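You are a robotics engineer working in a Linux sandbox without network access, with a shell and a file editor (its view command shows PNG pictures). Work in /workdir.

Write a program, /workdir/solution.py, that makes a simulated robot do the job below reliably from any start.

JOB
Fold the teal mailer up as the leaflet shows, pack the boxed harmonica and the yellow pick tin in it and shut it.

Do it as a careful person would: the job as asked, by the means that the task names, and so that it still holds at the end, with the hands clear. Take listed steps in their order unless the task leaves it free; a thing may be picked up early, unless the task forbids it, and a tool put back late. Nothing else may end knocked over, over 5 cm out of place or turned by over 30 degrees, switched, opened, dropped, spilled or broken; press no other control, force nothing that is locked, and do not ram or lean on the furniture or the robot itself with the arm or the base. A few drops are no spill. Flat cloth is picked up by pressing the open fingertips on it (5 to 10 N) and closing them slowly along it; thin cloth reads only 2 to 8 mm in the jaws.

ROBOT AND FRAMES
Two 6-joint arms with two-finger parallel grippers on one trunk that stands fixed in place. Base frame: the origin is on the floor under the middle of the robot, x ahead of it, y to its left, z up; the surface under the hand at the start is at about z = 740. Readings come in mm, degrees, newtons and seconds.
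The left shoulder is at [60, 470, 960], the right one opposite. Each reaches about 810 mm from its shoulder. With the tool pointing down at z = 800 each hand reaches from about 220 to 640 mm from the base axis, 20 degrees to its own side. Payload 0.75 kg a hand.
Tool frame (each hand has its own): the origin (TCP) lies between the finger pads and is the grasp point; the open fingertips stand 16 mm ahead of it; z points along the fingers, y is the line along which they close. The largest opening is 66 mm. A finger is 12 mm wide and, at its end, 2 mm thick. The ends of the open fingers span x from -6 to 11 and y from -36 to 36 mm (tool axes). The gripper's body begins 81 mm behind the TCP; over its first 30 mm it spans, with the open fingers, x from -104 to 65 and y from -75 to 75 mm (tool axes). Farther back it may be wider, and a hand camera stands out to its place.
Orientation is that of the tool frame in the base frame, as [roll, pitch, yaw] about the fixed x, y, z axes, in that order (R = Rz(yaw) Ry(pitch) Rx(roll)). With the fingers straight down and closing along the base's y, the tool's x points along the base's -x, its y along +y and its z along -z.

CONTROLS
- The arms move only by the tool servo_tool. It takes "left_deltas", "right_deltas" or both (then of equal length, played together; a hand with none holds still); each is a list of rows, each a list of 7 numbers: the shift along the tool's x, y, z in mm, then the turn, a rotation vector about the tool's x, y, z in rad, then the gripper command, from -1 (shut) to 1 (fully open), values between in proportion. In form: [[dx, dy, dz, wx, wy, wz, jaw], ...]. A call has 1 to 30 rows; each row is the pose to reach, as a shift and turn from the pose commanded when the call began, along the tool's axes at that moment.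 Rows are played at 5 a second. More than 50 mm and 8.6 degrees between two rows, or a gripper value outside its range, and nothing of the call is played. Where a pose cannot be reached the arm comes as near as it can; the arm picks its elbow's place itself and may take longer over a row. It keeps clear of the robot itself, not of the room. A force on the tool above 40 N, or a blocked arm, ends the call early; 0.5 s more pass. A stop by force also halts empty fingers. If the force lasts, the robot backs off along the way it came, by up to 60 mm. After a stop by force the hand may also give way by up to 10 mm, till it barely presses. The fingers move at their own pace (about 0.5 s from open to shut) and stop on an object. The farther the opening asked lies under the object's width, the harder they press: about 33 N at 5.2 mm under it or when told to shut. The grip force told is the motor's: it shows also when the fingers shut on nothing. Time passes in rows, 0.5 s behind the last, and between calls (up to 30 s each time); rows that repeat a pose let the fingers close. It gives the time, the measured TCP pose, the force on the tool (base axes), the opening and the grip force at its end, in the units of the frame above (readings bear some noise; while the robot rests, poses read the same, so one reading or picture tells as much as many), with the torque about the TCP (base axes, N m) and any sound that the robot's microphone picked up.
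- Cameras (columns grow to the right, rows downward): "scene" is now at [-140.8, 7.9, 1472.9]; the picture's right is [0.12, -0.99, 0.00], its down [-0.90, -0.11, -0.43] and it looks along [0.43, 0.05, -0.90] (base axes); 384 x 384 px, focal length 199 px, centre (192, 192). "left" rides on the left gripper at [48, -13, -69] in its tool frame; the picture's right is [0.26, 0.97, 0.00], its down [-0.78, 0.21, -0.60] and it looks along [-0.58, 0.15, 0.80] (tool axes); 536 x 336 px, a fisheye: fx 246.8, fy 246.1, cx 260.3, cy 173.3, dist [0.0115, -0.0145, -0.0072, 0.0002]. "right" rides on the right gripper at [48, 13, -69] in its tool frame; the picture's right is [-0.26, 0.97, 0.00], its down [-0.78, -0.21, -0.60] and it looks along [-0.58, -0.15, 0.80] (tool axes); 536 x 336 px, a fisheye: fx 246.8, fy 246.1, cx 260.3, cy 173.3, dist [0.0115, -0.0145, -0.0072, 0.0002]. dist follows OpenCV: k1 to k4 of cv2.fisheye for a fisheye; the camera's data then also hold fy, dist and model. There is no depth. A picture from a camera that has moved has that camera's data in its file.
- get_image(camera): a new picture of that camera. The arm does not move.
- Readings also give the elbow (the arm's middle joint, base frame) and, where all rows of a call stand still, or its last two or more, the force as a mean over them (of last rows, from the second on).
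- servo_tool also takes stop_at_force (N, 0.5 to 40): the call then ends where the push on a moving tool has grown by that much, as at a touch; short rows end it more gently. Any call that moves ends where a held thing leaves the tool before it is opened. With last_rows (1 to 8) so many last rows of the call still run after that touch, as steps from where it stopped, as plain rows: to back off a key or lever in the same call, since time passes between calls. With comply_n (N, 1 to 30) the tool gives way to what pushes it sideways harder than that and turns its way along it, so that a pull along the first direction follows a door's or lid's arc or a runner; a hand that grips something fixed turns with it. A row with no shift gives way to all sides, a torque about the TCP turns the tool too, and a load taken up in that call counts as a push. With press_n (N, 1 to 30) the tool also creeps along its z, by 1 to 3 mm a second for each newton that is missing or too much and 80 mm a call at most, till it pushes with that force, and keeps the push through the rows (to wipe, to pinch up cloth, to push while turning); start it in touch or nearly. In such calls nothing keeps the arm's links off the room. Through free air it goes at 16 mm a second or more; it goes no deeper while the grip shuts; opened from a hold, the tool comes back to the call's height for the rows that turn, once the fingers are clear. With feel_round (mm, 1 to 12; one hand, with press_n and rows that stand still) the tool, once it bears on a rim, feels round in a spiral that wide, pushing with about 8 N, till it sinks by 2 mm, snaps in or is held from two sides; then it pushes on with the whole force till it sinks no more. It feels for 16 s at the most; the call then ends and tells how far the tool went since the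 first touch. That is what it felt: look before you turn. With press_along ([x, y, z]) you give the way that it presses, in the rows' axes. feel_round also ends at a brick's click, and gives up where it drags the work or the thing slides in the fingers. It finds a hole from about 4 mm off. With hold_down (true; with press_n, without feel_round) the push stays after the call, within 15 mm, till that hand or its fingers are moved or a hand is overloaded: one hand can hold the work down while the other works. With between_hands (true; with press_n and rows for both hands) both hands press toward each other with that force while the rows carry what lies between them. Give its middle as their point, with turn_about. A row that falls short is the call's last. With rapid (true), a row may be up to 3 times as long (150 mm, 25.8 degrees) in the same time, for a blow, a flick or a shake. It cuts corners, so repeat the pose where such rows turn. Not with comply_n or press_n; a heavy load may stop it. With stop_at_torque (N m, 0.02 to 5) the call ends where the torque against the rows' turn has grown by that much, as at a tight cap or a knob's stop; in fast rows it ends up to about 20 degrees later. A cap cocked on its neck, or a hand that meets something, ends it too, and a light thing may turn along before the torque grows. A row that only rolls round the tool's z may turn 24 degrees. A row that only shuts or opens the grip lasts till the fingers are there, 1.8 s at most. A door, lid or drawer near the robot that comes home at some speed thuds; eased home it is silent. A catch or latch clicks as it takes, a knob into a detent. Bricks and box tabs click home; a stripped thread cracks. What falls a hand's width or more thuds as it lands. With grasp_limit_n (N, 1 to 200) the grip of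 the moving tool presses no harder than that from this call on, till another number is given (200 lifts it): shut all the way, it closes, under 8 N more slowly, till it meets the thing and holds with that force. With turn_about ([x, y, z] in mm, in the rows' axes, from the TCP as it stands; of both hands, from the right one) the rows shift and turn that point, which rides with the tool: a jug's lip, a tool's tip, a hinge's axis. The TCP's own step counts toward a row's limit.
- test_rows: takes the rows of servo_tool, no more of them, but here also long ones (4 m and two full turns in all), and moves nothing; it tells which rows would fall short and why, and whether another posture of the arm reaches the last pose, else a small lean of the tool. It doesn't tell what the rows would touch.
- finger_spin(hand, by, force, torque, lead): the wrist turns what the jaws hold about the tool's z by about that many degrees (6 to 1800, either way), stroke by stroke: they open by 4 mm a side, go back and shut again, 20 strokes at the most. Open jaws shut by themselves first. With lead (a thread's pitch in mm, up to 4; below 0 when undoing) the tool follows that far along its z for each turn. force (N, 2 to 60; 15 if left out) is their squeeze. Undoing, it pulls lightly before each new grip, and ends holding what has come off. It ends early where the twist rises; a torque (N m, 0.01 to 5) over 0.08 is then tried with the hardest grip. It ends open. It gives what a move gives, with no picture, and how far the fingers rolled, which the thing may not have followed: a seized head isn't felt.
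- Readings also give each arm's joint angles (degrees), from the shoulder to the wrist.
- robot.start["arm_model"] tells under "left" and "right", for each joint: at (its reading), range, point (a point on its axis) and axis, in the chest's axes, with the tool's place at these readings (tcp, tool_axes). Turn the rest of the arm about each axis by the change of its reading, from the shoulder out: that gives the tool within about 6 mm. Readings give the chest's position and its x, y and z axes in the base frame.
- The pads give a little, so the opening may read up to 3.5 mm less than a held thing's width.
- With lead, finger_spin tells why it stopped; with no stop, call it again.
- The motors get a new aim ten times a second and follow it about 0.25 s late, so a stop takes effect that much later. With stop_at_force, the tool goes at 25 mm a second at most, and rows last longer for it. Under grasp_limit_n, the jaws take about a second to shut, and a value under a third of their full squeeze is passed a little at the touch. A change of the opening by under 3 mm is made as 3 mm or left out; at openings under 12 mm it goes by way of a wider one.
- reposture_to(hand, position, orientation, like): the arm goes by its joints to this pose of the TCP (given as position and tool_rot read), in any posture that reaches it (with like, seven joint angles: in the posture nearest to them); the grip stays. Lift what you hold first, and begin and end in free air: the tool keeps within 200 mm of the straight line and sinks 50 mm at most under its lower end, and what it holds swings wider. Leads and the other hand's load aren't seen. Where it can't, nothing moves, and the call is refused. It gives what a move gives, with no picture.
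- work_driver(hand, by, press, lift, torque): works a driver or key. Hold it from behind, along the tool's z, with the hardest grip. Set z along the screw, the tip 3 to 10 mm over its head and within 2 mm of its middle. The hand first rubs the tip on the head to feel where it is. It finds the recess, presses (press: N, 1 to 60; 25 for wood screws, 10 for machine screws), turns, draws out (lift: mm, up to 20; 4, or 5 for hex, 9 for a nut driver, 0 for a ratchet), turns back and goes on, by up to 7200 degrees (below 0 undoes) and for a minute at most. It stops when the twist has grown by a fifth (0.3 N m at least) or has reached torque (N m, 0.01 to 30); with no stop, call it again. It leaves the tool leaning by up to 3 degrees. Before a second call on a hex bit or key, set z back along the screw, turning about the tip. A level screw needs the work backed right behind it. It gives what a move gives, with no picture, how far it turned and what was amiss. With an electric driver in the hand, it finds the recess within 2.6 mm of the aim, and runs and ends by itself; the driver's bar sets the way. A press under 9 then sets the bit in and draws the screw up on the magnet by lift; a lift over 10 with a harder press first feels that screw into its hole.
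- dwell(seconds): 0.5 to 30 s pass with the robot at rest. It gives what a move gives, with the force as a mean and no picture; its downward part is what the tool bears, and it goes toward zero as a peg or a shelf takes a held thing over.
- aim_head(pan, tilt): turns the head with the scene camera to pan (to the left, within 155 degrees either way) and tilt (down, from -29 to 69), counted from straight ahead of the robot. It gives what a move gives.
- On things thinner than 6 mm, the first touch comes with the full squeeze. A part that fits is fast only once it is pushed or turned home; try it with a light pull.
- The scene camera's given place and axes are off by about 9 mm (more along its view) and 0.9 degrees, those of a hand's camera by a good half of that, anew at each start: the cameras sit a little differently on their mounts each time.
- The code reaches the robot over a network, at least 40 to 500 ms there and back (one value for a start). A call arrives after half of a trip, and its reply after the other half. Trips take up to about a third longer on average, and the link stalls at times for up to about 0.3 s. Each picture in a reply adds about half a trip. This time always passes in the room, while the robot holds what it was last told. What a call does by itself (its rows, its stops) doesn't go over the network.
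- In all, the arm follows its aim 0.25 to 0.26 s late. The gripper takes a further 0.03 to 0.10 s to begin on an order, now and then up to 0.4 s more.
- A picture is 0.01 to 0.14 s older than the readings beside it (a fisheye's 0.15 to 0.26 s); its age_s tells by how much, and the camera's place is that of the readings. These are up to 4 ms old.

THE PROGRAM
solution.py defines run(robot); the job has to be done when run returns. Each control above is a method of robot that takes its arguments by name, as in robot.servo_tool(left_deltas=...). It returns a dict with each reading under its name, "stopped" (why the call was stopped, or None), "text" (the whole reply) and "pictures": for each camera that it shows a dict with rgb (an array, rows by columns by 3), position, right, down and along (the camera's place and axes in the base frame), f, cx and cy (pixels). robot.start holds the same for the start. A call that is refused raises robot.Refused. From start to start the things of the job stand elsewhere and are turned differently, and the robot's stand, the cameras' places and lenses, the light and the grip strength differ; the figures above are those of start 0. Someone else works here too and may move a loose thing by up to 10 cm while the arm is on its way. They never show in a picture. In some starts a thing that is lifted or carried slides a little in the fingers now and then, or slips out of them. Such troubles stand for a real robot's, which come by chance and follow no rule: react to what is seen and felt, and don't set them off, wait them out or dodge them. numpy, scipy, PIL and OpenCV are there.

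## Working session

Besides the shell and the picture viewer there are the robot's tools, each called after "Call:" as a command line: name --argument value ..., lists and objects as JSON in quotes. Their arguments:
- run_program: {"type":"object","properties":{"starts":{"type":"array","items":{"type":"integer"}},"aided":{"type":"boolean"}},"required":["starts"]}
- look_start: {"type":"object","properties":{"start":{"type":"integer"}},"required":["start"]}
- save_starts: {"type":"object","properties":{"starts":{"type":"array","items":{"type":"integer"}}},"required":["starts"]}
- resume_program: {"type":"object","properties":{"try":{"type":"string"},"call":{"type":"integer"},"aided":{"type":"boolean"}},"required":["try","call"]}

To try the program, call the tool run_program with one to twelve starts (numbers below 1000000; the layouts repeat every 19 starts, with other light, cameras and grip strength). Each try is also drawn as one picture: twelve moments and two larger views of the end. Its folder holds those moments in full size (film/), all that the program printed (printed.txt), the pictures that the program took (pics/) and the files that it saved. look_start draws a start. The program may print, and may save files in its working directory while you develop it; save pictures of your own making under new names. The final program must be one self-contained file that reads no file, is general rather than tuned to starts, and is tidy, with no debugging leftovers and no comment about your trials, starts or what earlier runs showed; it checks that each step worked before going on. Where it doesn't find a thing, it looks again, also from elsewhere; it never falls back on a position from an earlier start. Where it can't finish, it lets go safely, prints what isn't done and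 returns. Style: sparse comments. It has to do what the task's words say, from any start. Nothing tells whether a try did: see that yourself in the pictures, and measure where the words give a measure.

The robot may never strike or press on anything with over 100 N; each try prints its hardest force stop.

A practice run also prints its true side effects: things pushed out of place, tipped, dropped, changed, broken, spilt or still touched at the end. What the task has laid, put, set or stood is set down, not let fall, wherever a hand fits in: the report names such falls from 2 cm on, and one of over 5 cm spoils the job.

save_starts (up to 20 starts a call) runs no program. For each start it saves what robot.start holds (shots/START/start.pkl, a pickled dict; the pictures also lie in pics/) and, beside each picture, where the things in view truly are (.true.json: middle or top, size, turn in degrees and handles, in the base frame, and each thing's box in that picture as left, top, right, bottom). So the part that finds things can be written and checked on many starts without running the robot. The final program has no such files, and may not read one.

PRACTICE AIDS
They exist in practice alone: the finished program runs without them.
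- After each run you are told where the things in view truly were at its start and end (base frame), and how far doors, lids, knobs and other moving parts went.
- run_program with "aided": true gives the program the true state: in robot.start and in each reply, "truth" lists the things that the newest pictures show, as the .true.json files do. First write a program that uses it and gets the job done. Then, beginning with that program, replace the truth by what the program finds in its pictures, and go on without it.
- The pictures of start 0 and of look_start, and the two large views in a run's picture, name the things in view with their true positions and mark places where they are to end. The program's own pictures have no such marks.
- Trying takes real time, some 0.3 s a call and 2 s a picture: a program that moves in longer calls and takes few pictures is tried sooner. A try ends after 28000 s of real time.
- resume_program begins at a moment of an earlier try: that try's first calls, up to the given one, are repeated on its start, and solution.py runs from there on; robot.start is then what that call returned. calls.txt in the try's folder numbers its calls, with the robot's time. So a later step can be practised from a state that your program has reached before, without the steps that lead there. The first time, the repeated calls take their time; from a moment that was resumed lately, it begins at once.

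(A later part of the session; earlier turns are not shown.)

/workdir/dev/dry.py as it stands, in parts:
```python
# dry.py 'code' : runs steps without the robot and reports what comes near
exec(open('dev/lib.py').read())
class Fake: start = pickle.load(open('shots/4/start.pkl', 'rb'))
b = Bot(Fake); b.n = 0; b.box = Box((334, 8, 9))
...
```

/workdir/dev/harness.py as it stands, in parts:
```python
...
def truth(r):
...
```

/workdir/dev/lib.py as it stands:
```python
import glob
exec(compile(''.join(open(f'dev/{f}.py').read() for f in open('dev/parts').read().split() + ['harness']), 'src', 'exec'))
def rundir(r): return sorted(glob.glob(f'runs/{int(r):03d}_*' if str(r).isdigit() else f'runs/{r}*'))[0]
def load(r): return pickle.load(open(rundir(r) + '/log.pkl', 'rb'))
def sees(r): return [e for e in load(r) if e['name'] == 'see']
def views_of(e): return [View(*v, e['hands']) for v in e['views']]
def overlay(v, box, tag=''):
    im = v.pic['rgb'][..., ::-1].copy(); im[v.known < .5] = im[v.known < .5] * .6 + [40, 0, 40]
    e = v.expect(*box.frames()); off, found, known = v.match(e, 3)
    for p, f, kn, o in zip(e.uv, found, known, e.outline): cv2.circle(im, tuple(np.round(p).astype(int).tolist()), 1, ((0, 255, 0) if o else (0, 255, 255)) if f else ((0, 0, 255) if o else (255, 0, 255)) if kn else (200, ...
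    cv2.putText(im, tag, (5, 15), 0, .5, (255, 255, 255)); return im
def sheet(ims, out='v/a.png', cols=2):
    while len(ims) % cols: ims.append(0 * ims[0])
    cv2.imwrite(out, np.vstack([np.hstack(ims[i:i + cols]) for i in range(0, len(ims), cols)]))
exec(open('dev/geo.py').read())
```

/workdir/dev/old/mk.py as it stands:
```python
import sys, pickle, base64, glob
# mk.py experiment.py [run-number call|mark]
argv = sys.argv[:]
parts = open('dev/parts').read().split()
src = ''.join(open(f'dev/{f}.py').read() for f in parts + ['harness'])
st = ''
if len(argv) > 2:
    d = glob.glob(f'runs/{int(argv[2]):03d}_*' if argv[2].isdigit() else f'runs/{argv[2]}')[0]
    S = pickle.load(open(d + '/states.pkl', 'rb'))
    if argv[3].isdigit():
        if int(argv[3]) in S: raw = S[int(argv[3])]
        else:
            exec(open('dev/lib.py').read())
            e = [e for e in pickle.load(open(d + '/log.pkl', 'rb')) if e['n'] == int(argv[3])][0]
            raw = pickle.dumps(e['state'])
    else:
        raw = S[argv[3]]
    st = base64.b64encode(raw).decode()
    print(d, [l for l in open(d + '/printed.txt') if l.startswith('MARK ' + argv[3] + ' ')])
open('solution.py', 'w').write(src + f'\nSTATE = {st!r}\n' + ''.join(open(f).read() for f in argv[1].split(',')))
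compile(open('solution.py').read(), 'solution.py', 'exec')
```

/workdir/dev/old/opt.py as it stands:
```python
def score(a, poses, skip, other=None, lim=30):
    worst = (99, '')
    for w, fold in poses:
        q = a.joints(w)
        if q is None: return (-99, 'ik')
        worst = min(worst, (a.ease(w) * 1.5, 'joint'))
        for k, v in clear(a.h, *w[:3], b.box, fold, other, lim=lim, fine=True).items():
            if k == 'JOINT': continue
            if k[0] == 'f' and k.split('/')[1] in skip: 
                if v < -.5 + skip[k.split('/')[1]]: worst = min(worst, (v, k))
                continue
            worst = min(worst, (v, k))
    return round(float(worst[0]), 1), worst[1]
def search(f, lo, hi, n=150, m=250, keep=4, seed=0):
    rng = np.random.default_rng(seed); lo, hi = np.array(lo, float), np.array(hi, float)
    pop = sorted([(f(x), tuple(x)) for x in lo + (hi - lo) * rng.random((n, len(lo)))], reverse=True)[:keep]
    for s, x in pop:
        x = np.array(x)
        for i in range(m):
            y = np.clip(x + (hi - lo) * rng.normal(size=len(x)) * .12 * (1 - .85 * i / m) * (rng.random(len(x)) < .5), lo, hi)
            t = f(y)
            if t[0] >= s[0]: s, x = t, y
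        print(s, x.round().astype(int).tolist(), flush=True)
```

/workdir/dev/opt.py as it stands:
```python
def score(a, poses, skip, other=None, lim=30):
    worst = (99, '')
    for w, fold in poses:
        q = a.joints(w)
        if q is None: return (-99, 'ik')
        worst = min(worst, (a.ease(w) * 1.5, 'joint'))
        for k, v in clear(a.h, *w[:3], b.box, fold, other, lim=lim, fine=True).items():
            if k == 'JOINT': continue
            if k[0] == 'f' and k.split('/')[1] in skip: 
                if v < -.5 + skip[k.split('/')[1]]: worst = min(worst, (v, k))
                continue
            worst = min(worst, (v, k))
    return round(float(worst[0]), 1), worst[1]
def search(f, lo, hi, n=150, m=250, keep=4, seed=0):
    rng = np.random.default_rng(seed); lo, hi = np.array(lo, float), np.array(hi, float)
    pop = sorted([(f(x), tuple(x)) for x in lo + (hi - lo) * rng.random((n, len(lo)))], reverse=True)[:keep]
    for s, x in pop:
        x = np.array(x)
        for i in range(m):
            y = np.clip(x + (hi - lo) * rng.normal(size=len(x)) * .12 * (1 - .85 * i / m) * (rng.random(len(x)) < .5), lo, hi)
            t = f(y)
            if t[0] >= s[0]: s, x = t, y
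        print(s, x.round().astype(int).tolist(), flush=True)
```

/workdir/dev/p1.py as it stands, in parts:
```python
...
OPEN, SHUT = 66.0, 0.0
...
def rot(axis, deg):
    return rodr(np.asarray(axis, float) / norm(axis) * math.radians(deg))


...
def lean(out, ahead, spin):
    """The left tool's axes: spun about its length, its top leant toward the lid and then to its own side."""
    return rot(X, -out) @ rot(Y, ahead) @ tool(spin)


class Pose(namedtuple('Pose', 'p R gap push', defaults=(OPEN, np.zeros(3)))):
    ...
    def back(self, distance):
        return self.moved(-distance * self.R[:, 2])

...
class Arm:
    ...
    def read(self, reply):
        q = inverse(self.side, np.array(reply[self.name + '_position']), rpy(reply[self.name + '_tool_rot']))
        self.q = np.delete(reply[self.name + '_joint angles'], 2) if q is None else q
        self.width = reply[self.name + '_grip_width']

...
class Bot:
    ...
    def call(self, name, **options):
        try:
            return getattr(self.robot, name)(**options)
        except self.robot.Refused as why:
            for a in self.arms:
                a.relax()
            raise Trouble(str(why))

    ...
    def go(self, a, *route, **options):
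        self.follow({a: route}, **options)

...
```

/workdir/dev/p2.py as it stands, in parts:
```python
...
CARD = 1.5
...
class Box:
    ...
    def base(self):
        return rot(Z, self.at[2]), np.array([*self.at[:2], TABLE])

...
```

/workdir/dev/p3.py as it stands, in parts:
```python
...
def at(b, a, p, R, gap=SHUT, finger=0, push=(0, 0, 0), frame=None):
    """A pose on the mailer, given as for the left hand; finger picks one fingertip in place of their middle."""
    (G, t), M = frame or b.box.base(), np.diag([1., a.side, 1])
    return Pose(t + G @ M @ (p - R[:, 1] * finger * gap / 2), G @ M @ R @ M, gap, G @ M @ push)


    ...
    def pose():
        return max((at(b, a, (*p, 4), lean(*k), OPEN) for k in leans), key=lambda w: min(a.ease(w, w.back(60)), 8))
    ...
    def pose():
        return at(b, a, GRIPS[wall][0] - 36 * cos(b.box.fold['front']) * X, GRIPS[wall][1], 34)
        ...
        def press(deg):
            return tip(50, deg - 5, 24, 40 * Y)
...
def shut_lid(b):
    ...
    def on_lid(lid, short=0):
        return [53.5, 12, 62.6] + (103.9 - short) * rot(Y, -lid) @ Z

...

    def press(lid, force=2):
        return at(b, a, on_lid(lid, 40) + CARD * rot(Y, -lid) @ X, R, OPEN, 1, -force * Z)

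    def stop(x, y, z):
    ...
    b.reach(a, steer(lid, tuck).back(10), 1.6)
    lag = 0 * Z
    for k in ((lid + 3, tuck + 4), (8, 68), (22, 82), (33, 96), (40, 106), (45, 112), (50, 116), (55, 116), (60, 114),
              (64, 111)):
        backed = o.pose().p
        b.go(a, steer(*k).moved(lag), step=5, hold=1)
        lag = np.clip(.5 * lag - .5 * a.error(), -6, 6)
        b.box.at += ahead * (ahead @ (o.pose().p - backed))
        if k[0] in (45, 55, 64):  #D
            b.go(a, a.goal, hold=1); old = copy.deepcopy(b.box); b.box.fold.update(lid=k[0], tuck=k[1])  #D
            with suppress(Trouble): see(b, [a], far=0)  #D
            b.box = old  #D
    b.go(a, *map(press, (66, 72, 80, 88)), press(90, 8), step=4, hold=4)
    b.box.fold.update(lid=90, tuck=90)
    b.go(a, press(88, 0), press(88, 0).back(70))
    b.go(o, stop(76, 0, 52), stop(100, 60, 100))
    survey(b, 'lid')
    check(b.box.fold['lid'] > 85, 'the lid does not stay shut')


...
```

```bash
cd /workdir && cat > dev/pv.py <<'EOF'
# pv.py run call... : pictures of the looks, brightened
exec(open('dev/lib.py').read())
import sys
r = sys.argv[1]; S = {e['n']: e for e in sees(r)}; ims = []
for n in sys.argv[2:]:
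    for v in S[int(n)]['views']:
        im = np.uint8(255 * (v[0]['rgb'][..., ::-1] / 255.) ** .6).copy(); cv2.putText(im, n, (5, 15), 0, .5, (255, 255, 255)); ims.append(im)
sheet(ims)
EOF
python3 dev/pv.py 56 446 457 461 465; cat dev/geo.py | head -80
```

```text
from scipy.spatial import ConvexHull
def cuboid(x, y, z): return np.array([[a, b, c] for a in x for b in y for c in z], float)
def hand_hulls(w):
    H = {}
    for s in (1, -1):
        P = []
        for k, xa, xb, ya, yb in ((0, -1.2, 8.5, 0, 2.2), (60, -23.1, 20.7, 6.1, 27.8), (97, -25, 25, 8, 30)):
            P += [[x, s * (w / 2 + y), 15.7 - k] for x in (xa, xb) for y in (ya, yb)]
        H['f+' if s > 0 else 'f-'] = np.array(P)
    H['rail'] = cuboid((-15, 17), (-75, 75), (-80, -106))
    H['mount'] = cuboid((-104, -62), (-23, 23), (-97, -150))
    H['arm'] = cuboid((-62, -20), (-23, 23), (-118, -155))
    H['cam'] = cuboid((36, 66), (-26, 26), (-64, -92))
    H['body'] = cuboid((-27, 29), (-33, 33), (-106, -225))
    return {k: v - TIP for k, v in H.items()}
def dense(P, ds=6):
    h = ConvexHull(P); out = []
    for tri in P[h.simplices]:
        n = int(max(np.linalg.norm(tri - np.roll(tri, 1, 0), axis=1)) / ds) + 1
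        out += [tri[0] + (tri[1] - tri[0]) * i / n + (tri[2] - tri[0]) * j / n for i in range(n + 1) for j in range(n + 1 - i)]
    return np.unique(np.round(out), axis=0), np.unique(h.equations.round(5), axis=0)
_HC = {}
def hand(w):
    w = round(w)
    if w not in _HC: _HC[w] = {k: (*dense(v, 8), v) for k, v in hand_hulls(w).items()}
    return _HC[w]
def panel_points(ds=6):
    out = {}
    for n, (_, _, _, line) in PANELS.items():
        L = np.array(line, np.float32); lo, hi = L.min(0), L.max(0)
        P = [(x, y) for x in np.arange(lo[0], hi[0], ds) for y in np.arange(lo[1], hi[1], ds) if cv2.pointPolygonTest(L, (float(x), float(y)), False) >= 0]
        for a, c in zip(L, np.roll(L, 1, 0)): P += list(np.linspace(a, c, int(np.linalg.norm(a - c) / 2.5) + 2))
        out[n] = np.c_[np.array(P), np.full(len(P), CARD)]
    return out
PP = panel_points()
def sdist(P, eq): return (eq[:, :3] @ P.T + eq[:, 3:]).max(0).min()
def clear(h, p, R, w, box=None, fold=None, other=None, lim=12, fine=False):
    rd = (lambda v: round(v, 1)) if fine else round
    """near things of a hand pose"""
    out = {}
    q = inverse(SIDE[h], p - R @ TIP, R)
    if q is None: out['REACH'] = 0
    elif not (q[1] < 66 and q[2] > 28 and 8 < q[4] < 120 and abs(q[5]) < 166 and abs(q[3]) < 166): out['JOINT'] = tuple(q.round().astype(int).tolist())
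    H = hand(w)
    if box is not None: BP = {n: (PP[n] @ G.T + t - p) @ R for n, G, t in zip(NAMES, *box.frames(fold))}
    for k, (P, eq, V) in H.items():
        Q = P @ R.T + p
        z = (V @ R.T + p)[:, 2].min() - TABLE
        if z < lim and (k[0] != 'f' or z < -1): out[k + '/table'] = rd(z)
        d = np.maximum(Q[:, 0] - 165, Q[:, 2] - 835).min()
        if d < lim: out[k + '/plate'] = rd(d)
        d = norm(Q - np.clip(Q, [360, -563, 700], [720, -313, 830])).min()
        if d < 25: out[k + '/BASKET'] = rd(d)
        if box is not None:
            for n, S in BP.items():
                d = sdist(S, eq) - CARD
                if d < (lim if k[0] != 'f' or fine else 3): out[k + '/' + n] = rd(d)
        if other is not None:
            p2, R2, w2 = other
            for k2, (_, eq2, _) in hand(w2).items():
                d = sdist((Q - p2) @ R2, eq2)
                if d < lim + 8: out[k + '/o' + k2] = rd(d)
    return out
def draw(box, hands, fold=None, views=((0, 90), (-90, 0), (180, 0), (-130, 30)), sc=1.0, size=420):
    faces = []
    for n, G, t in zip(NAMES, *box.frames(fold)):
        L = np.array(PANELS[n][3]); faces.append((np.c_[L, np.full(len(L), CARD)] @ G.T + t, (150, 150, 40)))
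    for p, R, w in hands:
        for k, V in hand_hulls(w).items():
            Q = V @ R.T + p
            faces += [(Q[s], (60, 60, 200) if k == 'cam' else (110, 110, 110)) for s in ConvexHull(V).simplices]
    ims = []
    for az, el in views:
        d = rot(Z, az) @ rot(Y, -el) @ X if el != 90 else Z
        r = np.cross(Z, d) if el != 90 else -Y
        r /= np.linalg.norm(r); u = np.cross(d, r)
        im = np.full((size, size, 3), 235, np.uint8); zb = np.full((size, size), -1e9); c0 = np.r_[box.at[:2], TABLE + 70]
        gx, gy = np.meshgrid(np.arange(size), np.arange(size))
        for P, col in faces:
            Q = np.c_[(P - c0) @ r * sc + size / 2, -(P - c0) @ u * sc + size / 2, (P - c0) @ d]
```

View /workdir/v/a.png

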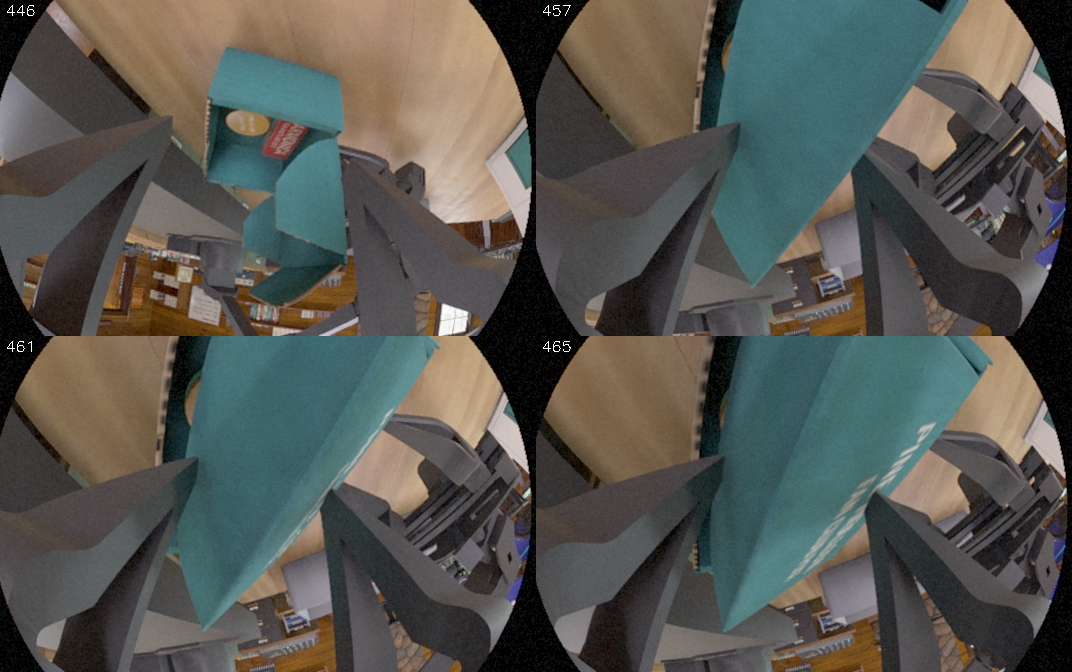

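```bash
cd /workdir && cat dev/harness.py | head -120; cat dev/dry.py; cat dev/mk.py
```

```text
import base64, copy, pickle, sys, types, io, time, traceback
np.set_printoptions(suppress=True, linewidth=220, precision=1)
LOG, TRACE, STATES, SHOWN = [], [], {}, {}
SHORT = {'front wall': 'F', 'back wall': 'B', 'lid': 'lid', 'tuck flap': 'tuck'}
LONG = {'F': 'front', 'B': 'back', 'lid': 'lid', 'tuck': 'tuck'}
for _s in SIDE:
    for _n, _m, _k in (('front ear', 'front ear', 'fe'), ('back ear', 'back ear', 'be'), ('outer wall', 'outer', 'o'), ('wall top', 'top', 't'), ('inner wall', 'inner', 'i'), ('lid wing', 'wing', 'w')):
        SHORT[f'{_s} {_n}'] = _s[0].upper() + _k; LONG[_s[0].upper() + _k] = f'{_s} {_m}'
SN = {v: k for k, v in LONG.items()}
def truth(r):
    T = {}
    for t in r.get('truth') or []:
        n = t['name'].replace('teal mailer ', '')
        if n in SHORT: T[SHORT[n]] = t['now']
        elif n == 'teal mailer': T['box'] = (*t['centre'][:2], t['yaw'] + 90, t['centre'][2] - 741, t['tilt'])
        elif n == 'shirt basket': T['BASKET'] = (*t['centre'][:2], t['yaw'])
        elif n[:6] in ('boxed ', 'yellow'): T['harm' if n[0] == 'b' else 'tin'] = (*t['centre'], t['yaw'], t.get('tilt', 0))
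    return T
def fmt(v, sep=','): return sep.join(str(int(x)) for x in np.round(np.atleast_1d(v)))
def note(*a): TRACE.append('   # ' + ' '.join(map(str, a)))
def seen(b, box, views, names, far, found, sought):
    T = getattr(b, 'T', {})
    note('see', len(views), f'far{far} {found:.0f}/{sought:.0f}', fmt(box.at), 'jump', fmt(box.at - b.box.at), ('err ' + fmt(box.at - T['box'][:3])) if 'box' in T else '',
         *[f'{"*" * (k in names)}{SN[k]}={box.fold[k]:.0f}' + (f'({T[SN[k]]:.0f})' if SN[k] in T else '') for k in b.loose if k in names or abs(box.fold[k] - T.get(SN[k], box.fold[k])) > 3])
    LOG.append(dict(n=b.n, name='see', prior=copy.deepcopy(b.box), box=copy.deepcopy(box), loose=dict(b.loose), names=list(names), first=not (LOG[-1]['name'] == 'see'), far=far, found=found, sought=sought, T=dict(T),
                    views=[(v.pic, v.c, v.R) for v in views], hands=[a.pose() for a in b.arms]))
def state(b): return {k: v for k, v in b.__dict__.items() if k != 'robot'}
_plain_call = Bot.call
def _call(s, name, **kw):
    s.n = getattr(s, 'n', 0) + 1
    s.flush()
    r = _plain_call(s, name, **kw)
    f = sys._getframe(1)
    while f.f_code.co_name in ('play', 'swing', 'follow', 'go', 'reach', 'picture', 'view', 'both', '<listcomp>', 'look_from', 'see', 'inspect'): f = f.f_back
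    s.T = {**getattr(s, 'T', {}), **truth(r)}
    LOG.append(dict(n=s.n, name=name, kw=kw, r=r, state=copy.deepcopy({k: v for k, v in state(s).items() if k != 'first_view'})))
    T = {k: v for k, v in s.T.items() if np.abs(np.subtract(v, SHOWN.get(k, 0))).max() > .9}
    SHOWN.update(T)
    line = f'{s.n} {f.f_code.co_name}:{f.f_lineno}'
    if name == 'get_image': line += ' pic ' + kw['camera']
    else:
        for a in s.arms:
            if a.name + '_deltas' in kw:
                a.read(r); G, t = s.box.base() if s.box else (np.eye(3), 0 * Z)
                line += f' {a.name[0]}{len(kw[a.name + "_deltas"])}:{fmt((a.pose().p - t) @ G)}' + (f' e{fmt(a.error() @ G)}' if len(kw[a.name + '_deltas']) < 30 else '') + f' w{a.width:.1f}'
    extra = [l for l in r['text'].split('\n') if not l.startswith(('time_s', 'left_', 'right_', 'chest', 'head', 'left joints', 'right joints', 'taken'))]
    TRACE.append(line + ''.join(f' {k}={fmt(v, "/")}' for k, v in sorted(T.items())) + (f' TEXT {extra}' if extra else ''))
    return r
def _flush(s):
    if TRACE and __name__ != '__main__': open('trace.txt', 'a').write('\n'.join(TRACE) + '\n'); TRACE.clear()
Bot.call, Bot.flush = _call, _flush
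_m = types.ModuleType('devmod'); sys.modules['devmod'] = _m
for _n in ('Arm', 'Box', 'Pose', 'View'): globals()[_n].__module__ = 'devmod'; setattr(_m, _n, globals()[_n])
def resume(robot):
    b = Bot.__new__(Bot)
    b.__dict__.update(pickle.loads(base64.b64decode(STATE)))
    b.robot = robot
    if b.first_view: v = b.first_view; b.first_view = View(v.pic, v.c, v.R); b.first_view.known = v.known
    if 'left_position' in robot.start:
        for a in b.arms: a.read(robot.start)
    return b
_plain_retreat = retreat
def retreat(b):
    note('TROUBLE', sys.exc_info()[1]); print(' at call', b.n); _plain_retreat(b)
LAST = 99
def main(b):
    steps = plan(b)
    for b.step in range(getattr(b, 'step', 0), min(len(steps), LAST + 1)):
        STATES[b.step] = getattr(b, 'n', 0), pickle.dumps(state(b))
        TRACE.append(f'== {b.step} {steps[b.step][0]} (after call {STATES[b.step][0]})')
        if not attempt(b, *steps[b.step]): print('GAVE UP', b.step); return
    print('END')
def run(robot):
    b = resume(robot) if STATE else Bot(robot)
    try: main(b)
    except Exception: print(traceback.format_exc()[-700:])
    finally:
        b.flush(); pickle.dump(LOG, open('log.pkl', 'wb')); pickle.dump(STATES, open('states.pkl', 'wb'))
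# dry.py 'code' : runs steps without the robot and reports what comes near
exec(open('dev/lib.py').read())
class Fake: start = pickle.load(open('shots/4/start.pkl', 'rb'))
b = Bot(Fake); b.n = 0; b.box = Box((334, 8, 9))
ROWS = []; LIM = 6; FING = False; SEEN = {}; QUIET = False
def play(s, paths, **kw):
    s.n += 1; near = {}
    n = len(next(iter(paths.values())))
    for i in range(n):
        for a, path in paths.items():
            q, w = path[i]
            if abs(q - a.aim).max() > 25: near['JUMP'] = round(abs(q - a.aim).max())
            a.aim = a.q = q; a.goal = w; a.width = max(w.gap, getattr(s, 'thick', 3))
        if QUIET or i % 3 and i != n - 1: continue
        for a in paths:
            o = s.other(a).goal
            for k, v in clear(a.name, *a.goal[:3], s.box, None, o[:3], lim=LIM).items():
                if k == 'JOINT': near[k] = v
                elif FING or k[0] != 'f' or '/o' in k or 'plate' in k or 'BASKET' in k: near[a.name[0] + ':' + k] = min(v, near.get(a.name[0] + ':' + k, 99))
    if kw.get('grasp_limit_n') == 7: s.clicks += 2
    ROWS.append((copy.deepcopy(s.box), [a.goal[:3] for a in s.arms]))
    f = sys._getframe(1)
    while f.f_code.co_name in ('play', 'swing', 'follow', 'go', 'reach', 'both', 'look_from', 'inspect'): f = f.f_back
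    if near: print(s.n, f'{f.f_code.co_name}:{f.f_lineno}', ''.join(a.name[0] for a in paths), n, near)
Bot.play = play
def see(b, arms, *changed, far=16):
    f = sys._getframe(1)
    if f.f_code.co_name == 'pry': b.box.fold[f.f_locals['name']] += 11
    return [None]
def locate(thing, view, *a):
    b.thick = thing.width
    return 1, np.array([*b.box.at] if len(a) > 2 else SPOTS[thing.name], float)
SPOTS = {'harmonica': (400, 360, 30), 'pick tin': (335, -280, 0)}
class FV: warm = known = np.ones((9, 9)); pixels = staticmethod(lambda P: P[:, :2] * 0)
Bot.view = lambda s, a=None: FV
def pic(*ns, **kw): cv2.imwrite('v/d.png', np.vstack([draw(ROWS[n - 1][0], ROWS[n - 1][1], **kw) for n in ns]))
def put(a, w): a.goal = w; a.aim = a.q = a.joints(w)
for a in b.arms: put(a, parked(a))
Arm.error = lambda s: np.zeros(3)
def steps(lo, hi):
    global QUIET
    for i, (what, f, *args) in enumerate(plan(b)):
        if 0 < i <= hi:
            QUIET = i < lo; b.thick = 3
            if not QUIET: print('==', i, what)
            f(b, *args)
exec(sys.argv[1])
# mk.py [-r run step | -c run call] [-l last] [-e extra.py] | final
import sys, pickle, base64, glob
argv = sys.argv[1:]
src = ''.join(open(f'dev/{f}.py').read() for f in open('dev/parts').read().split())
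if argv == ['final']:
    src = ''.join(l for l in src.splitlines(True) if not l.rstrip().endswith('#D'))
else:
    src += open('dev/harness.py').read(); raw = b''
    def opt(k, n=1): return argv[argv.index(k) + 1:argv.index(k) + 1 + n] if k in argv else None
    if opt('-r') or opt('-c'):
        exec(open('dev/lib.py').read())
        r, k = opt('-r', 2) or opt('-c', 2); d = rundir(r); S = pickle.load(open(d + '/states.pkl', 'rb'))
        if opt('-r'): n, raw = S[int(k)]
        else:
            n = int(k); e = [e for e in load(r) if e['n'] == n and 'state' in e][0]
            raw = pickle.dumps(dict(e['state'], first_view=pickle.loads(S[max(S)][1])['first_view']))
        print('resume', d, 'call', n)
    src += f'\nSTATE = {base64.b64encode(raw).decode()!r}\n'
    if opt('-l'): src += f'LAST = {opt("-l")[0]}\n'
    if opt('-e'): src += open(opt('-e')[0]).read()
compile(src, 'solution.py', 'exec'); open('solution.py', 'w').write(src)
```

```bash
cd /workdir && python3 - <<'EOF'
exec(open('dev/lib.py').read())
L = load(56)
for e in L:
    if e['name']=='servo_tool' and 459<=e['n']<=467:
        r=e['r']; s=e['state']; box=s['box']; G,t=box.base()
        a=s['arms'][0]; a.read(r); w=a.pose()
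        f=[(w.p+k*w.R[:,1]*a.width/2-t)@G for k in (1,-1)]
        print(e['n'], 'F', np.array(r['left_ft_force'])@G, 'T', np.array(r['left_torque'])@G*10, 'fingers', f, box.at, truth(r).get('box'), r['left_grip_force'])
print(e['r']['text'] if 0 else [e for e in L if e['n']==466][0]['r']['text'][:900])
EOF
```

```text
459 F [-0.7 -2.3  7.5] T [ 0.9 -0.7  0.7] fingers [array([  4.5,  13. , 100.5]), array([-39.9,   9.2,  84.8])] [304.1 -32.4 -30.3] (296.0, -31.0, -30.0, 0.0, 0) 2.3
460 F [-0.9 -2.   6.9] T [ 0.9 -1.   0.5] fingers [array([  4.4,  13.1, 100.3]), array([-40. ,   9.3,  84.6])] [304.1 -32.5 -30.3] (296.0, -31.0, -30.0, 0.0, 0) 3.2
462 F [-1.7 -0.6  5.3] T [-0.1 -1.4  0.4] fingers [array([ 6.3, 15.5, 91.1]), array([-40.3,  11.8,  74.6])] [304.1 -32.5 -30.3] (297.0, -30.0, -30.0, 0.0, 0) 2.9
463 F [-0.2  0.3  7.3] T [ 0.5 -1.  -1. ] fingers [array([ 7.7, 16.4, 88.6]), array([-43.1,  12.1,  70.3])] [304.  -32.4 -30.3] (297.0, -30.0, -30.0, 0.0, 0) 2.7
464 F [0.6 0.6 5.4] T [ 0.7 -1.2 -1.2] fingers [array([ 7.8, 16.3, 88.4]), array([-43.5,  11.9,  70.1])] [303.9 -32.4 -30.3] (297.0, -30.0, -30.0, 0.0, 0) 2.7
466 F [-0.3  1.2  2.3] T [0.9 2.  0.1] fingers [array([ 2.1, 15.1, 89.9]), array([-58.9,   8.2,  65.8])] [303.9 -32.4 -30.3] (290.0, -29.0, -29.0, 0.0, 0) 0.0
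467 F [ 0.5 -0.1 -4.9] T [-1.2 -0.9 -0.2] fingers [array([ 2.4, 15.1, 90.9]), array([-58.5,   8.6,  66.6])] [303.9 -32.4 -30.3] (290.0, -30.0, -29.0, 0.0, 0) 0.1
time_s: 1060.0
left_position: [278.9, 4.4, 828.3]
left_tool_rot: [159.2, 12.3, 57.3]
left_ft_force: [0.3, 1.2, 2.3]
left_mean force: [0.71, 8.84, 39.75]
left_torque: [0.18, 0.13, 0.01]
left_grip_width: 65.9
left_grip_force: 0.0
left_joint angles: [65.3, 28.7, 0.0, 99.1, -2.9, 28.3, -52.8]
left_elbow: [142.0, 292.1, 1195.1]
right_position: [356.8, -71.2, 789.1]
right_tool_rot: [-177.7, -54.7, 150.1]
right_ft_force: [-4.7, -3.8, 0.6]
right_mean force: [4.39, 2.17, -2.28]
right_torque: [0.1, -0.05, -0.06]
right_grip_width: 55.8
right_grip_force: 0.1
right_joint angles: [36.3, 60.3, 0.0, 60.3, 46.9, 91.2, 51.9]
right_elbow: [294.1, -297.9, 1057.1]
left joints allow a turn about the tool's z of: [120.0, -230.0]
chest position: [-0.0, -0.0, 960.0]
chest axes: [[1.0, 0.0, 0.0001], [0.0, 1.0, 0.0], [-0.0001, 0.0, 1.0]]
head pan, tilt: [-3.8, 59.2]
stops so far: 1, the hardest at 50 N
stopped in 
```

```bash
cd /workdir && python3 dev/dry.py '
a=b.left
for d in ((0,0,0),(8,-8,0),(-8,8,0),(8,-8,4),(8,-8,-4)):
  b.box=Box(np.add((305,-32,-30),d))
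  print(d)
  for out in (14,22,30,38):
    row=[]
    for ah in (-20,-10,-5,0,5):
      ws=[at(b,a,[53.5,12,62.6]+52*rot(Y,-l)@Z,lean(out,ah,-90),OPEN,1) for l in (64,90)]
      row.append(round(a.ease(*ws, ws[1].back(50))))
    print(out,row)
'
```

```text
(0, 0, 0)
14 [22, 36, 44, 51, 49]
22 [16, 31, 39, 47, 54]
30 [13, 29, 36, 44, 52]
38 [17, 30, 37, 44, 51]
(8, -8, 0)
14 [23, 38, 45, 51, 44]
22 [17, 33, 40, 48, 50]
30 [15, 30, 38, 46, 53]
38 [18, 31, 38, 45, 53]
(-8, 8, 0)
14 [21, 35, 42, 50, 53]
22 [14, 30, 37, 45, 53]
30 [12, 28, 35, 43, 50]
38 [17, 29, 36, 43, 50]
(8, -8, 4)
14 [24, 37, 44, 52, 46]
22 [16, 31, 38, 46, 52]
30 [12, 27, 35, 43, 50]
38 [14, 27, 34, 42, 49]
(8, -8, -4)
14 [23, 39, 47, 50, 43]
22 [19, 35, 43, 51, 48]
30 [18, 33, 41, 49, 52]
38 [21, 34, 42, 49, 55]
```

```bash
cd /workdir && python3 - <<'EOF'
s = open('dev/p3.py').read()
old = s[s.index("        if k[0] in (45, 55, 64):  #D"):s.index("    b.box.fold.update(lid=90, tuck=90)")]
new = """    b.go(a, press(64, -8), press(67, 0), step=4)
    b.go(a, *map(press, (72, 80, 88)), press(90, force=8), step=4, hold=4)
"""
s = s.replace(old, new)
s = s.replace("""    def press(lid, force=2):
        return at(b, a, on_lid(lid, 40) + CARD * rot(Y, -lid) @ X, R, OPEN, 1, -force * Z)
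""", """    def press(lid, ahead=4, force=2):
        \"\"\"The rear fingertip on the lid, with the front one lifted clear of the wall.\"\"\"
        return at(b, a, on_lid(lid, 51) + CARD * rot(Y, -lid) @ X, lean(14, ahead, -90), OPEN, 1, -force * Z)
""")
s = s.replace("b.go(a, press(88, 0), press(88, 0).back(70))", "b.go(a, press(88, force=0), press(88, force=0).back(70))")
open('dev/p3.py', 'w').write(s)
EOF
python3 dev/dry.py 'FING=False; LIM=6; steps(12,12)'; python3 dev/mk.py -r 056 12
```

```text
== 12 shut the lid
276 shut_lid:1465 l 5 {'l:rail/tuck': -10}
277 shut_lid:1466 l 11 {'l:rail/tuck': -9}
resume runs/056_start3 call 437
```

Call:
resume_program --try "056_start3" --call 437 --aided true

```text
start 3: the program ran to its end; ended at 1063 s after 27 calls; force stops 0; side effects: tee basket was pushed out of place; picture: runs/057_start3/film.png
truly, at the start (base frame, mm): teal mailer middle [369.0, 18.0, 741.0], turned -56.0 degrees; boxed harmonica middle [437.0, 308.0, 750.0], turned -117.0 degrees; teal mailer inside top [372.0, 20.0, 743.0], turned -56.0 degrees; yellow pick tin middle [335.0, -280.0, 748.0], turned -90.0 degrees; teal mailer right front ear middle [361.0, -118.0, 741.0], turned to -0.0 degrees (shut 90.0, open 0.0); teal mailer front wall middle [299.0, -29.0, 741.0], turned to 0.0 degrees (shut 90.0, open 0.0); teal mailer right outer wall middle [435.0, -81.0, 741.0], turned to -0.0 degrees (shut 90.0, open 0.0); teal mailer left back ear middle [376.0, 154.0, 741.0], turned to 0.0 degrees (shut 90.0, open 0.0); teal mailer right wall top middle [454.0, -109.0, 741.0], turned to 0.0 degrees (shut 90.0, open 0.0); teal mailer left lid wing middle [451.0, 193.0, 741.0], turned to 0.0 degrees (shut 90.0,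 open 0.0); teal mailer left wall top middle [283.0, 144.0, 741.0], turned to 0.0 degrees (shut 90.0, open 0.0); teal mailer right inner wall middle [473.0, -137.0, 741.0], turned to 0.0 degrees (shut 90.0, open 0.0); teal mailer left outer wall middle [302.0, 116.0, 741.0], turned to -0.0 degrees (shut 90.0, open 0.0); teal mailer left inner wall middle [264.0, 172.0, 741.0], turned to 0.0 degrees (shut 90.0, open 0.0); teal mailer back wall middle [438.0, 65.0, 741.0], turned to -0.0 degrees (shut 90.0, open 0.0); teal mailer right back ear middle [498.0, -26.0, 741.0], turned to 0.0 degrees (shut 90.0, open 0.0)
truly, at the end (base frame, mm): orange t-shirt middle [424.0, -423.0, 770.0], its own corners (two of the hem, then the upper outer ends) [[453.0, -476.0, 746.0], [435.0, -409.0, 745.0], [525.0, -354.0, 745.0], [338.0, -437.0, 745.0]], the middle of its top edge [452.0, -350.0, 751.0], 21% lying open; teal mailer right wall top middle [252.0, -104.0, 802.0], turned to 92.5 degrees (shut 90.0, open 0.0); teal mailer right outer wall middle [250.0, -107.0, 772.0], turned to 89.6 degrees (shut 90.0, open 0.0); teal mailer right lid wing middle [258.0, -96.0, 778.0], turned to 94.5 degrees (shut 90.0, open 0.0); teal mailer right inner wall middle [254.0, -101.0, 772.0], turned to 86.8 degrees (shut 90.0, open 0.0); shirt basket middle [447.0, -466.0, 785.0], turned 6.0 degrees; teal mailer left wall top middle [337.0, 43.0, 802.0], turned to 91.9 degrees (shut 90.0, open 0.0); teal mailer back wall middle [340.0, -57.0, 772.0], turned to 91.2 degrees (shut 90.0, open 0.0); teal mailer lid middle [294.0, -31.0, 800.0], turned to 91.4 degrees (shut 90.0, open 0.0); teal mailer left outer wall middle [338.0, 46.0, 772.0], turned to 89.6 degrees (shut 90.0, open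 0.0); teal mailer left inner wall middle [335.0, 40.0, 772.0], turned to 87.4 degrees (shut 90.0, open 0.0); teal mailer front wall middle [247.0, -4.0, 772.0], turned to 89.2 degrees (shut 90.0, open 0.0)
truly, parts that move: teal mailer right front ear turns from 90 (shut) to 0 (open) degrees: -0 at the start, -0 to 89.5 on the way, 89.5 at the end; teal mailer front wall turns from 90 (shut) to 0 (open) degrees: 0 at the start, 0 to 89.6 on the way, 89.2 at the end; teal mailer right outer wall turns from 90 (shut) to 0 (open) degrees: -0 at the start, -0 to 89.6 on the way, 89.6 at the end; teal mailer left back ear turns from 90 (shut) to 0 (open) degrees: 0 at the start, 0 to 0 on the way, 0 at the end; teal mailer right wall top turns from 90 (shut) to 0 (open) degrees: 0 at the start, 0 to 92.6 on the way, 92.5 at the end; teal mailer left lid wing turns from 90 (shut) to 0 (open) degrees: 0 at the start, 0 to 94.3 on the way, 94 at the end; teal mailer left wall top turns from 90 (shut) to 0 (open) degrees: 0 at the start, 0 to 93.1 on the way, 91.9 at the end; teal mailer right inner wall turns from 90 (shut) to 0 (open) degrees: 0 at the start, 0 to 86.8 on the way, 86.8 at the end
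END
```

```bash
cd /workdir; tail -18 runs/057_start3/trace.txt | cut -c1-200; grep -n -E '==|TROUBLE' runs/055_start14/trace.txt | cut -c1-160
```

```text
448 shut_lid:1462 l4:43,15,197 e1,1,1 w35.9 lid=-2 tuck=61
449 shut_lid:1462 l7:20,15,182 e2,2,0 w38.6 B=91 lid=8 tuck=72
450 shut_lid:1462 l9:-4,15,158 e3,2,1 w41.3 lid=22 tuck=85
451 shut_lid:1462 l7:-15,14,134 e2,2,2 w41.7 lid=34 tuck=98
452 shut_lid:1462 l5:-19,13,116 e0,1,0 w41.7 lid=42 tin=283/-22/751/-108/0 tuck=107
453 shut_lid:1462 l3:-18,12,108 e0,-1,1 w42.5 lid=46 tuck=113
454 shut_lid:1462 l3:-17,12,99 e-1,-2,1 w43.3 lid=51 tuck=117
455 shut_lid:1462 l3:-18,12,93 e-1,-3,3 w47.6 lid=54 tuck=116
456 shut_lid:1462 l3:-17,12,84 e0,-4,3 w49.5 lid=60
457 shut_lid:1462 l3:-19,12,78 e-1,-5,3 w55.8 lid=64 tuck=111
458 shut_lid:1465 l6:-24,14,85 e3,2,1 w65.9 box=295/-31/-30/0/0 harm=322/-47/753/-121/0 tin=282/-22/751/-108/0 tuck=105
459 shut_lid:1466 l11:-29,14,67 e3,2,0 w65.5 box=294/-30/-30/0/0 harm=321/-47/753/-121/0 lid=91 tin=281/-21/751/-108/0 tuck=88
460 shut_lid:1468 l5:-28,28,131 e-1,-2,-5 w65.9 box=294/-31/-30/0/0
461 shut_lid:1469 r5:101,-59,98 e1,1,-2 w55.8
462 survey:921 l27:-139,291,240 e1,0,0 w65.9 r27:152,-209,241 e0,1,1 w65.5
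463 survey:922 pic left
464 survey:922 pic right
   # see 2 far16 266/268 301,-33,-30 jump -3,0,0 err 7,-2,0 *lid=92(91)
1:== 0 find the mailer (after call 0)
36:== 1 raise the front wall (after call 31)
92:== 2 raise the back wall (after call 78)
133:== 3 fold the left ears in (after call 113)
173:== 4 fold the right ears in (after call 147)
198:   # TROUBLE stopped in row 3 (right hand): the force on the tool passed its limit at 40 N (the readings are from after the stop); the commanded pose is now
275:   # TROUBLE stopped in row 3 (right hand): the force on the tool passed its limit at 40 N (the readings are from after the stop); the commanded pose is now
337:== 5 raise, roll and lock the right side wall (after call 293)
369:   # TROUBLE the side wall does not stay up
432:   # TROUBLE the tabs do not click
477:   # TROUBLE stopped in row 7 (right hand): the force on the tool passed its limit at 40 N (the readings are from after the stop); the commanded pose is now
523:   # TROUBLE stopped in row 6 (right hand): the force on the tool passed its limit at 40 N (the readings are from after the stop); the commanded pose is now
572:   # TROUBLE stopped in row 6 (right hand): the force on the tool passed its limit at 40 N (the readings are from after the stop); the commanded pose is now
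```

```bash
cd /workdir && sed -n '337,432p' runs/055_start14/trace.txt | grep -v ' pic [a-z]*$' | cut -c1-230 | sed 's/TEXT.*//'
```

```text
== 5 raise, roll and lock the right side wall (after call 293)
294 take:964 r8:-126,-250,242 e1,1,2 w65.8 
295 take:971 l15:-17,93,39 e0,-2,1 w1.8 B=65 box=392/36/-18/1/0 tin=257/-163/748/-57/0 
296 settle:342 l1:-17,93,39 e0,-2,1 w1.8 box=392/36/-19/1/0 tin=256/-163/748/-57/0 
297 settle:342 l1:-17,93,39 e1,-2,1 w1.8 box=392/36/-19/0/0 
298 settle:342 l1:-17,93,39 e1,-2,1 w1.8 
299 take:974 l3:-51,18,39 e1,-1,1 w1.8 box=392/36/-19/1/0 
300 lock_side:1224 r15:-20,-163,137 e0,-3,-3 w65.8 box=392/36/-18/1/0 
   # see 1 far16 145/155 393,37,-18 jump 1,-1,0 err 1,1,0 Rfe=90(93) *B=65(65) Lbe=90(85)
302 right_back:1162 r17:149,-150,147 e-1,1,2 w0.0 
303 right_back:1163 r4:124,-105,101 e0,0,2 w0.0 
304 settle:342 r1:125,-104,101 e1,1,2 w0.0 
305 settle:342 r1:125,-104,99 e1,1,0 w0.0 
306 right_back:1164 r17:60,-105,119 e3,0,-1 w0.0 B=90 
307 right_back:1165 r6:142,-141,140 e-1,3,-1 w0.0 B=85 box=392/37/-18/1/0 
308 lock_side:1228 r19:-18,-160,139 e2,0,-1 w66.0 
   # see 1 far16 178/179 393,37,-18 jump 0,1,0 err 1,0,0 Lfe=81(84) *B=84(85) Lbe=90(85)
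310 raise_side:1175 r15:-14,-219,76 e1,0,1 w66.0 
311 raise_side:1176 l5:-56,26,47 e-2,1,-2 w1.8 B=83 F=88 box=391/45/-18/5/3 tin=255/-164/748/-56/0 
312 raise_side:1177 r3:-13,-212,38 e2,-1,-1 w66.0 box=390/44/-18/5/3 
313 settle:342 r1:-13,-212,38 e2,-1,-2 w66.0 
314 settle:342 r1:-13,-210,39 e2,1,0 w66.0 box=390/45/-18/5/3 
315 raise_side:1178 r5:-15,-172,39 e0,1,1 w66.0 Ro=-1 box=391/45/-18/5/3 
316 raise_side:1179 l7:-52,21,40 e2,2,2 w1.8 r7:-17,-169,60 e-2,-1,0 w66.0 F=90 Ro=1 box=394/39/-17/1/0 
317 raise_side:1180 r29:-17,-47,111 e-2,0,2 w46.0 
318 raise_side:1181 r14:-15,-169,94 e0,1,1 w46.0 
319 raise_side:1182 r3:-14,-185,149 e1,1,1 w46.0 
320 lock_side:1231 r15:-23,-161,140 e-3,-1,0 w66.0 
   # see 1 far16 171/172 395,39,-17 jump 3,2,1 err 1,0,0 Lfe=80(84) Lbe=91(85) *Ro=-1(1) Rt=9(-0)
   # TROUBLE the side wall does not stay up
322 retreat:1466 l3:-52,19,40 e2,0,-1 w23.9 F=86 box=394/39/-17/0/0 
323 retreat:1469 l1:-55,30,53 e-2,1,-2 w23.9 
324 retreat:1469 l1:-56,39,68 e-3,1,-2 w23.9 
325 retreat:1469 l1:-55,49,84 e-1,1,-2 w23.9 
326 retreat:1469 l1:-55,58,100 e-1,0,-1 w23.9 
327 retreat:1466 r3:-30,-161,141 e-2,1,0 w66.0 
328 retreat:1469 r1:-28,-170,157 e0,1,1 w66.0 
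329 retreat:1469 r1:-28,-179,172 e0,2,1 w66.0 
330 retreat:1469 r1:-29,-188,188 e-1,2,1 w66.0 
331 retreat:1469 r1:-29,-197,204 e-1,2,1 w66.0 
332 retreat:1472 l9:-140,222,239 e-3,2,-1 w65.8 
333 retreat:1472 r14:35,-332,241 e0,2,1 w66.0 
334 survey:926 l3:-140,222,238 e-3,2,-2 w65.8 r3:35,-332,241 e0,2,1 w66.0 
   # see 2 far16 521/529 394,40,-17 jump -1,1,0 err 0,1,0 *F=87(86) *Lfe=83(84) *Rfe=91(93) *B=82(82) *Lbe=85(85) *Rbe=85(82) *Ro=-0(1) *Rt=2(-0) *Ri=-1(0)
337 survey:926 l3:-138,224,238 e-3,3,-2 w65.8 r3:35,-332,242 e0,2,2 w66.0 
   # see 2 far16 524/530 394,40,-17 jump 0,0,0 err 0,1,0
340 hover:907 l10:-56,56,97 e-1,-1,0 w33.8 
   # see 1 far0 86/98 396,38,-17 jump 1,-2,0 err 2,-1,0
342 grasp:952 l3:-56,39,68 e-1,0,-1 w33.8 
343 grasp:953 l6:-56,21,39 e0,1,1 w33.8 
344 grasp:954 l4:-55,21,39 e1,1,1 w1.8 B=82 F=89 box=394/39/-17/1/0 
345 take:971 l6:-53,20,39 e1,0,1 w1.8 box=392/38/-18/1/0 
346 take:974 l3:-52,20,39 e1,0,1 w1.8 
347 lock_side:1224 r15:-22,-160,140 e-2,0,0 w66.0 
   # see 1 far16 167/168 394,38,-18 jump 2,0,0 err 2,0,0 *B=81(81)
349 raise_side:1175 r15:-13,-219,76 e2,0,1 w66.0 
350 raise_side:1176 l5:-55,23,49 e0,-2,0 w1.8 Lo=6 box=390/37/-18/14/8 tin=250/-166/748/-56/0 
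351 raise_side:1177 r3:-14,-211,41 e1,0,1 w66.0 
352 raise_side:1178 r5:-13,-176,38 e2,-2,-1 w66.0 
353 raise_side:1179 l7:-55,20,39 e1,1,1 w1.8 r7:-14,-169,58 e1,-1,-2 w66.0 F=90 Lo=1 Ri=6 Ro=14 Rt=7 box=391/39/-18/1/0 
354 raise_side:1180 r29:-13,-49,110 e2,-2,1 w46.0 B=80 Rbe=91 Ri=12 Ro=90 Rt=32 
355 raise_side:1181 r14:-15,-170,92 e0,1,-1 w45.8 Rbe=82 Ri=1 Ro=46 Rt=13 
356 raise_side:1182 r3:-17,-185,148 e-2,0,1 w45.8 
357 lock_side:1231 r15:-21,-161,140 e-1,-1,0 w65.8 
   # see 1 far16 170/180 392,39,-18 jump -1,1,0 err 1,0,0 *Ro=47(46)
359 roll_side:1197 r18:-3,-207,102 e2,-1,-1 w49.9 
360 roll_side:1198 r3:-3,-197,61 e2,-1,1 w49.9 
361 settle:342 r1:-5,-196,60 e0,0,0 w49.9 
362 roll_side:1199 r30:-3,-70,56 w42.9 Rbe=92 Ri=35 Ro=90 Rt=65 box=391/39/-18/0/0 
363 roll_side:1199 r6:-1,-74,31 e4,0,5 w31.2 Rbe=94 Ri=75 Rt=73 
364 roll_side:1199 r1:-1,-74,31 e4,0,5 w31.2 box=391/39/-18/1/0 
365 roll_side:1203 l1:-54,19,39 e0,1,1 w1.8 
366 roll_side:1205 r4:-3,-85,26 e2,-1,-3 w21.6 Rbe=89 Rfe=91 Ri=94 Ro=89 box=388/37/-18/1/0 
367 roll_side:1205 r4:-3,-86,27 e2,-1,-3 w14.0 Rfe=89 Ri=101 Rt=72 box=389/36/-18/1/0 
368 roll_side:1207 r8:-1,-87,28 e4,-2,-3 w8.3 B=82 Ri=112 Ro=90 Rt=68 box=390/37/-18/2/1 
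369 roll_side:1208 r11:-6,-91,15 e-1,-6,-16 w9.1 Ri=111 box=386/35/-19/1/0 
370 roll_side:1207 r13:-3,-91,21 e2,-6,-10 w8.1 Lo=2 Ri=114 Rt=66 box=389/33/-18/5/2 
371 roll_side:1208 r12:-9,-95,6 e-4,-10,-25 w9.1 Lo=1 Ri=112 Rt=68 box=384/32/-19/1/0 
372 roll_side:1207 r14:-3,-93,18 e2,-8,-13 w8.3 Lo=4 Ri=115 Rt=65 box=389/31/-18/7/4 
373 roll_side:1208 r14:-10,-96,6 e-5,-11,-25 w8.8 Lo=1 Ri=113 Rt=67 box=383/31/-20/1/0 
374 roll_side:1211 r11:-4,-85,22 e1,-1,-3 w24.2 Ri=103 Ro=89 Rt=59 box=386/33/-19/2/1 
375 roll_side:1212 r6:-5,-86,75 e0,-2,-5 w24.2 Rbe=88 Ri=68 Ro=84 Rt=41 box=388/34/-18/2/1 
376 roll_side:1213 r4:-4,-84,75 e1,-1,1 w0.0 Rbe=82 Ro=58 
377 roll_side:1215 r9:-4,-82,68 e1,1,3 w0.0 Rbe=85 Ri=78 Ro=59 Rt=38 box=389/35/-19/1/0 
378 roll_side:1216 r7:-6,-116,91 e-1,-2,-4 w0.0 Rbe=82 Ri=68 Ro=52 
   # TROUBLE the tabs do not click
```

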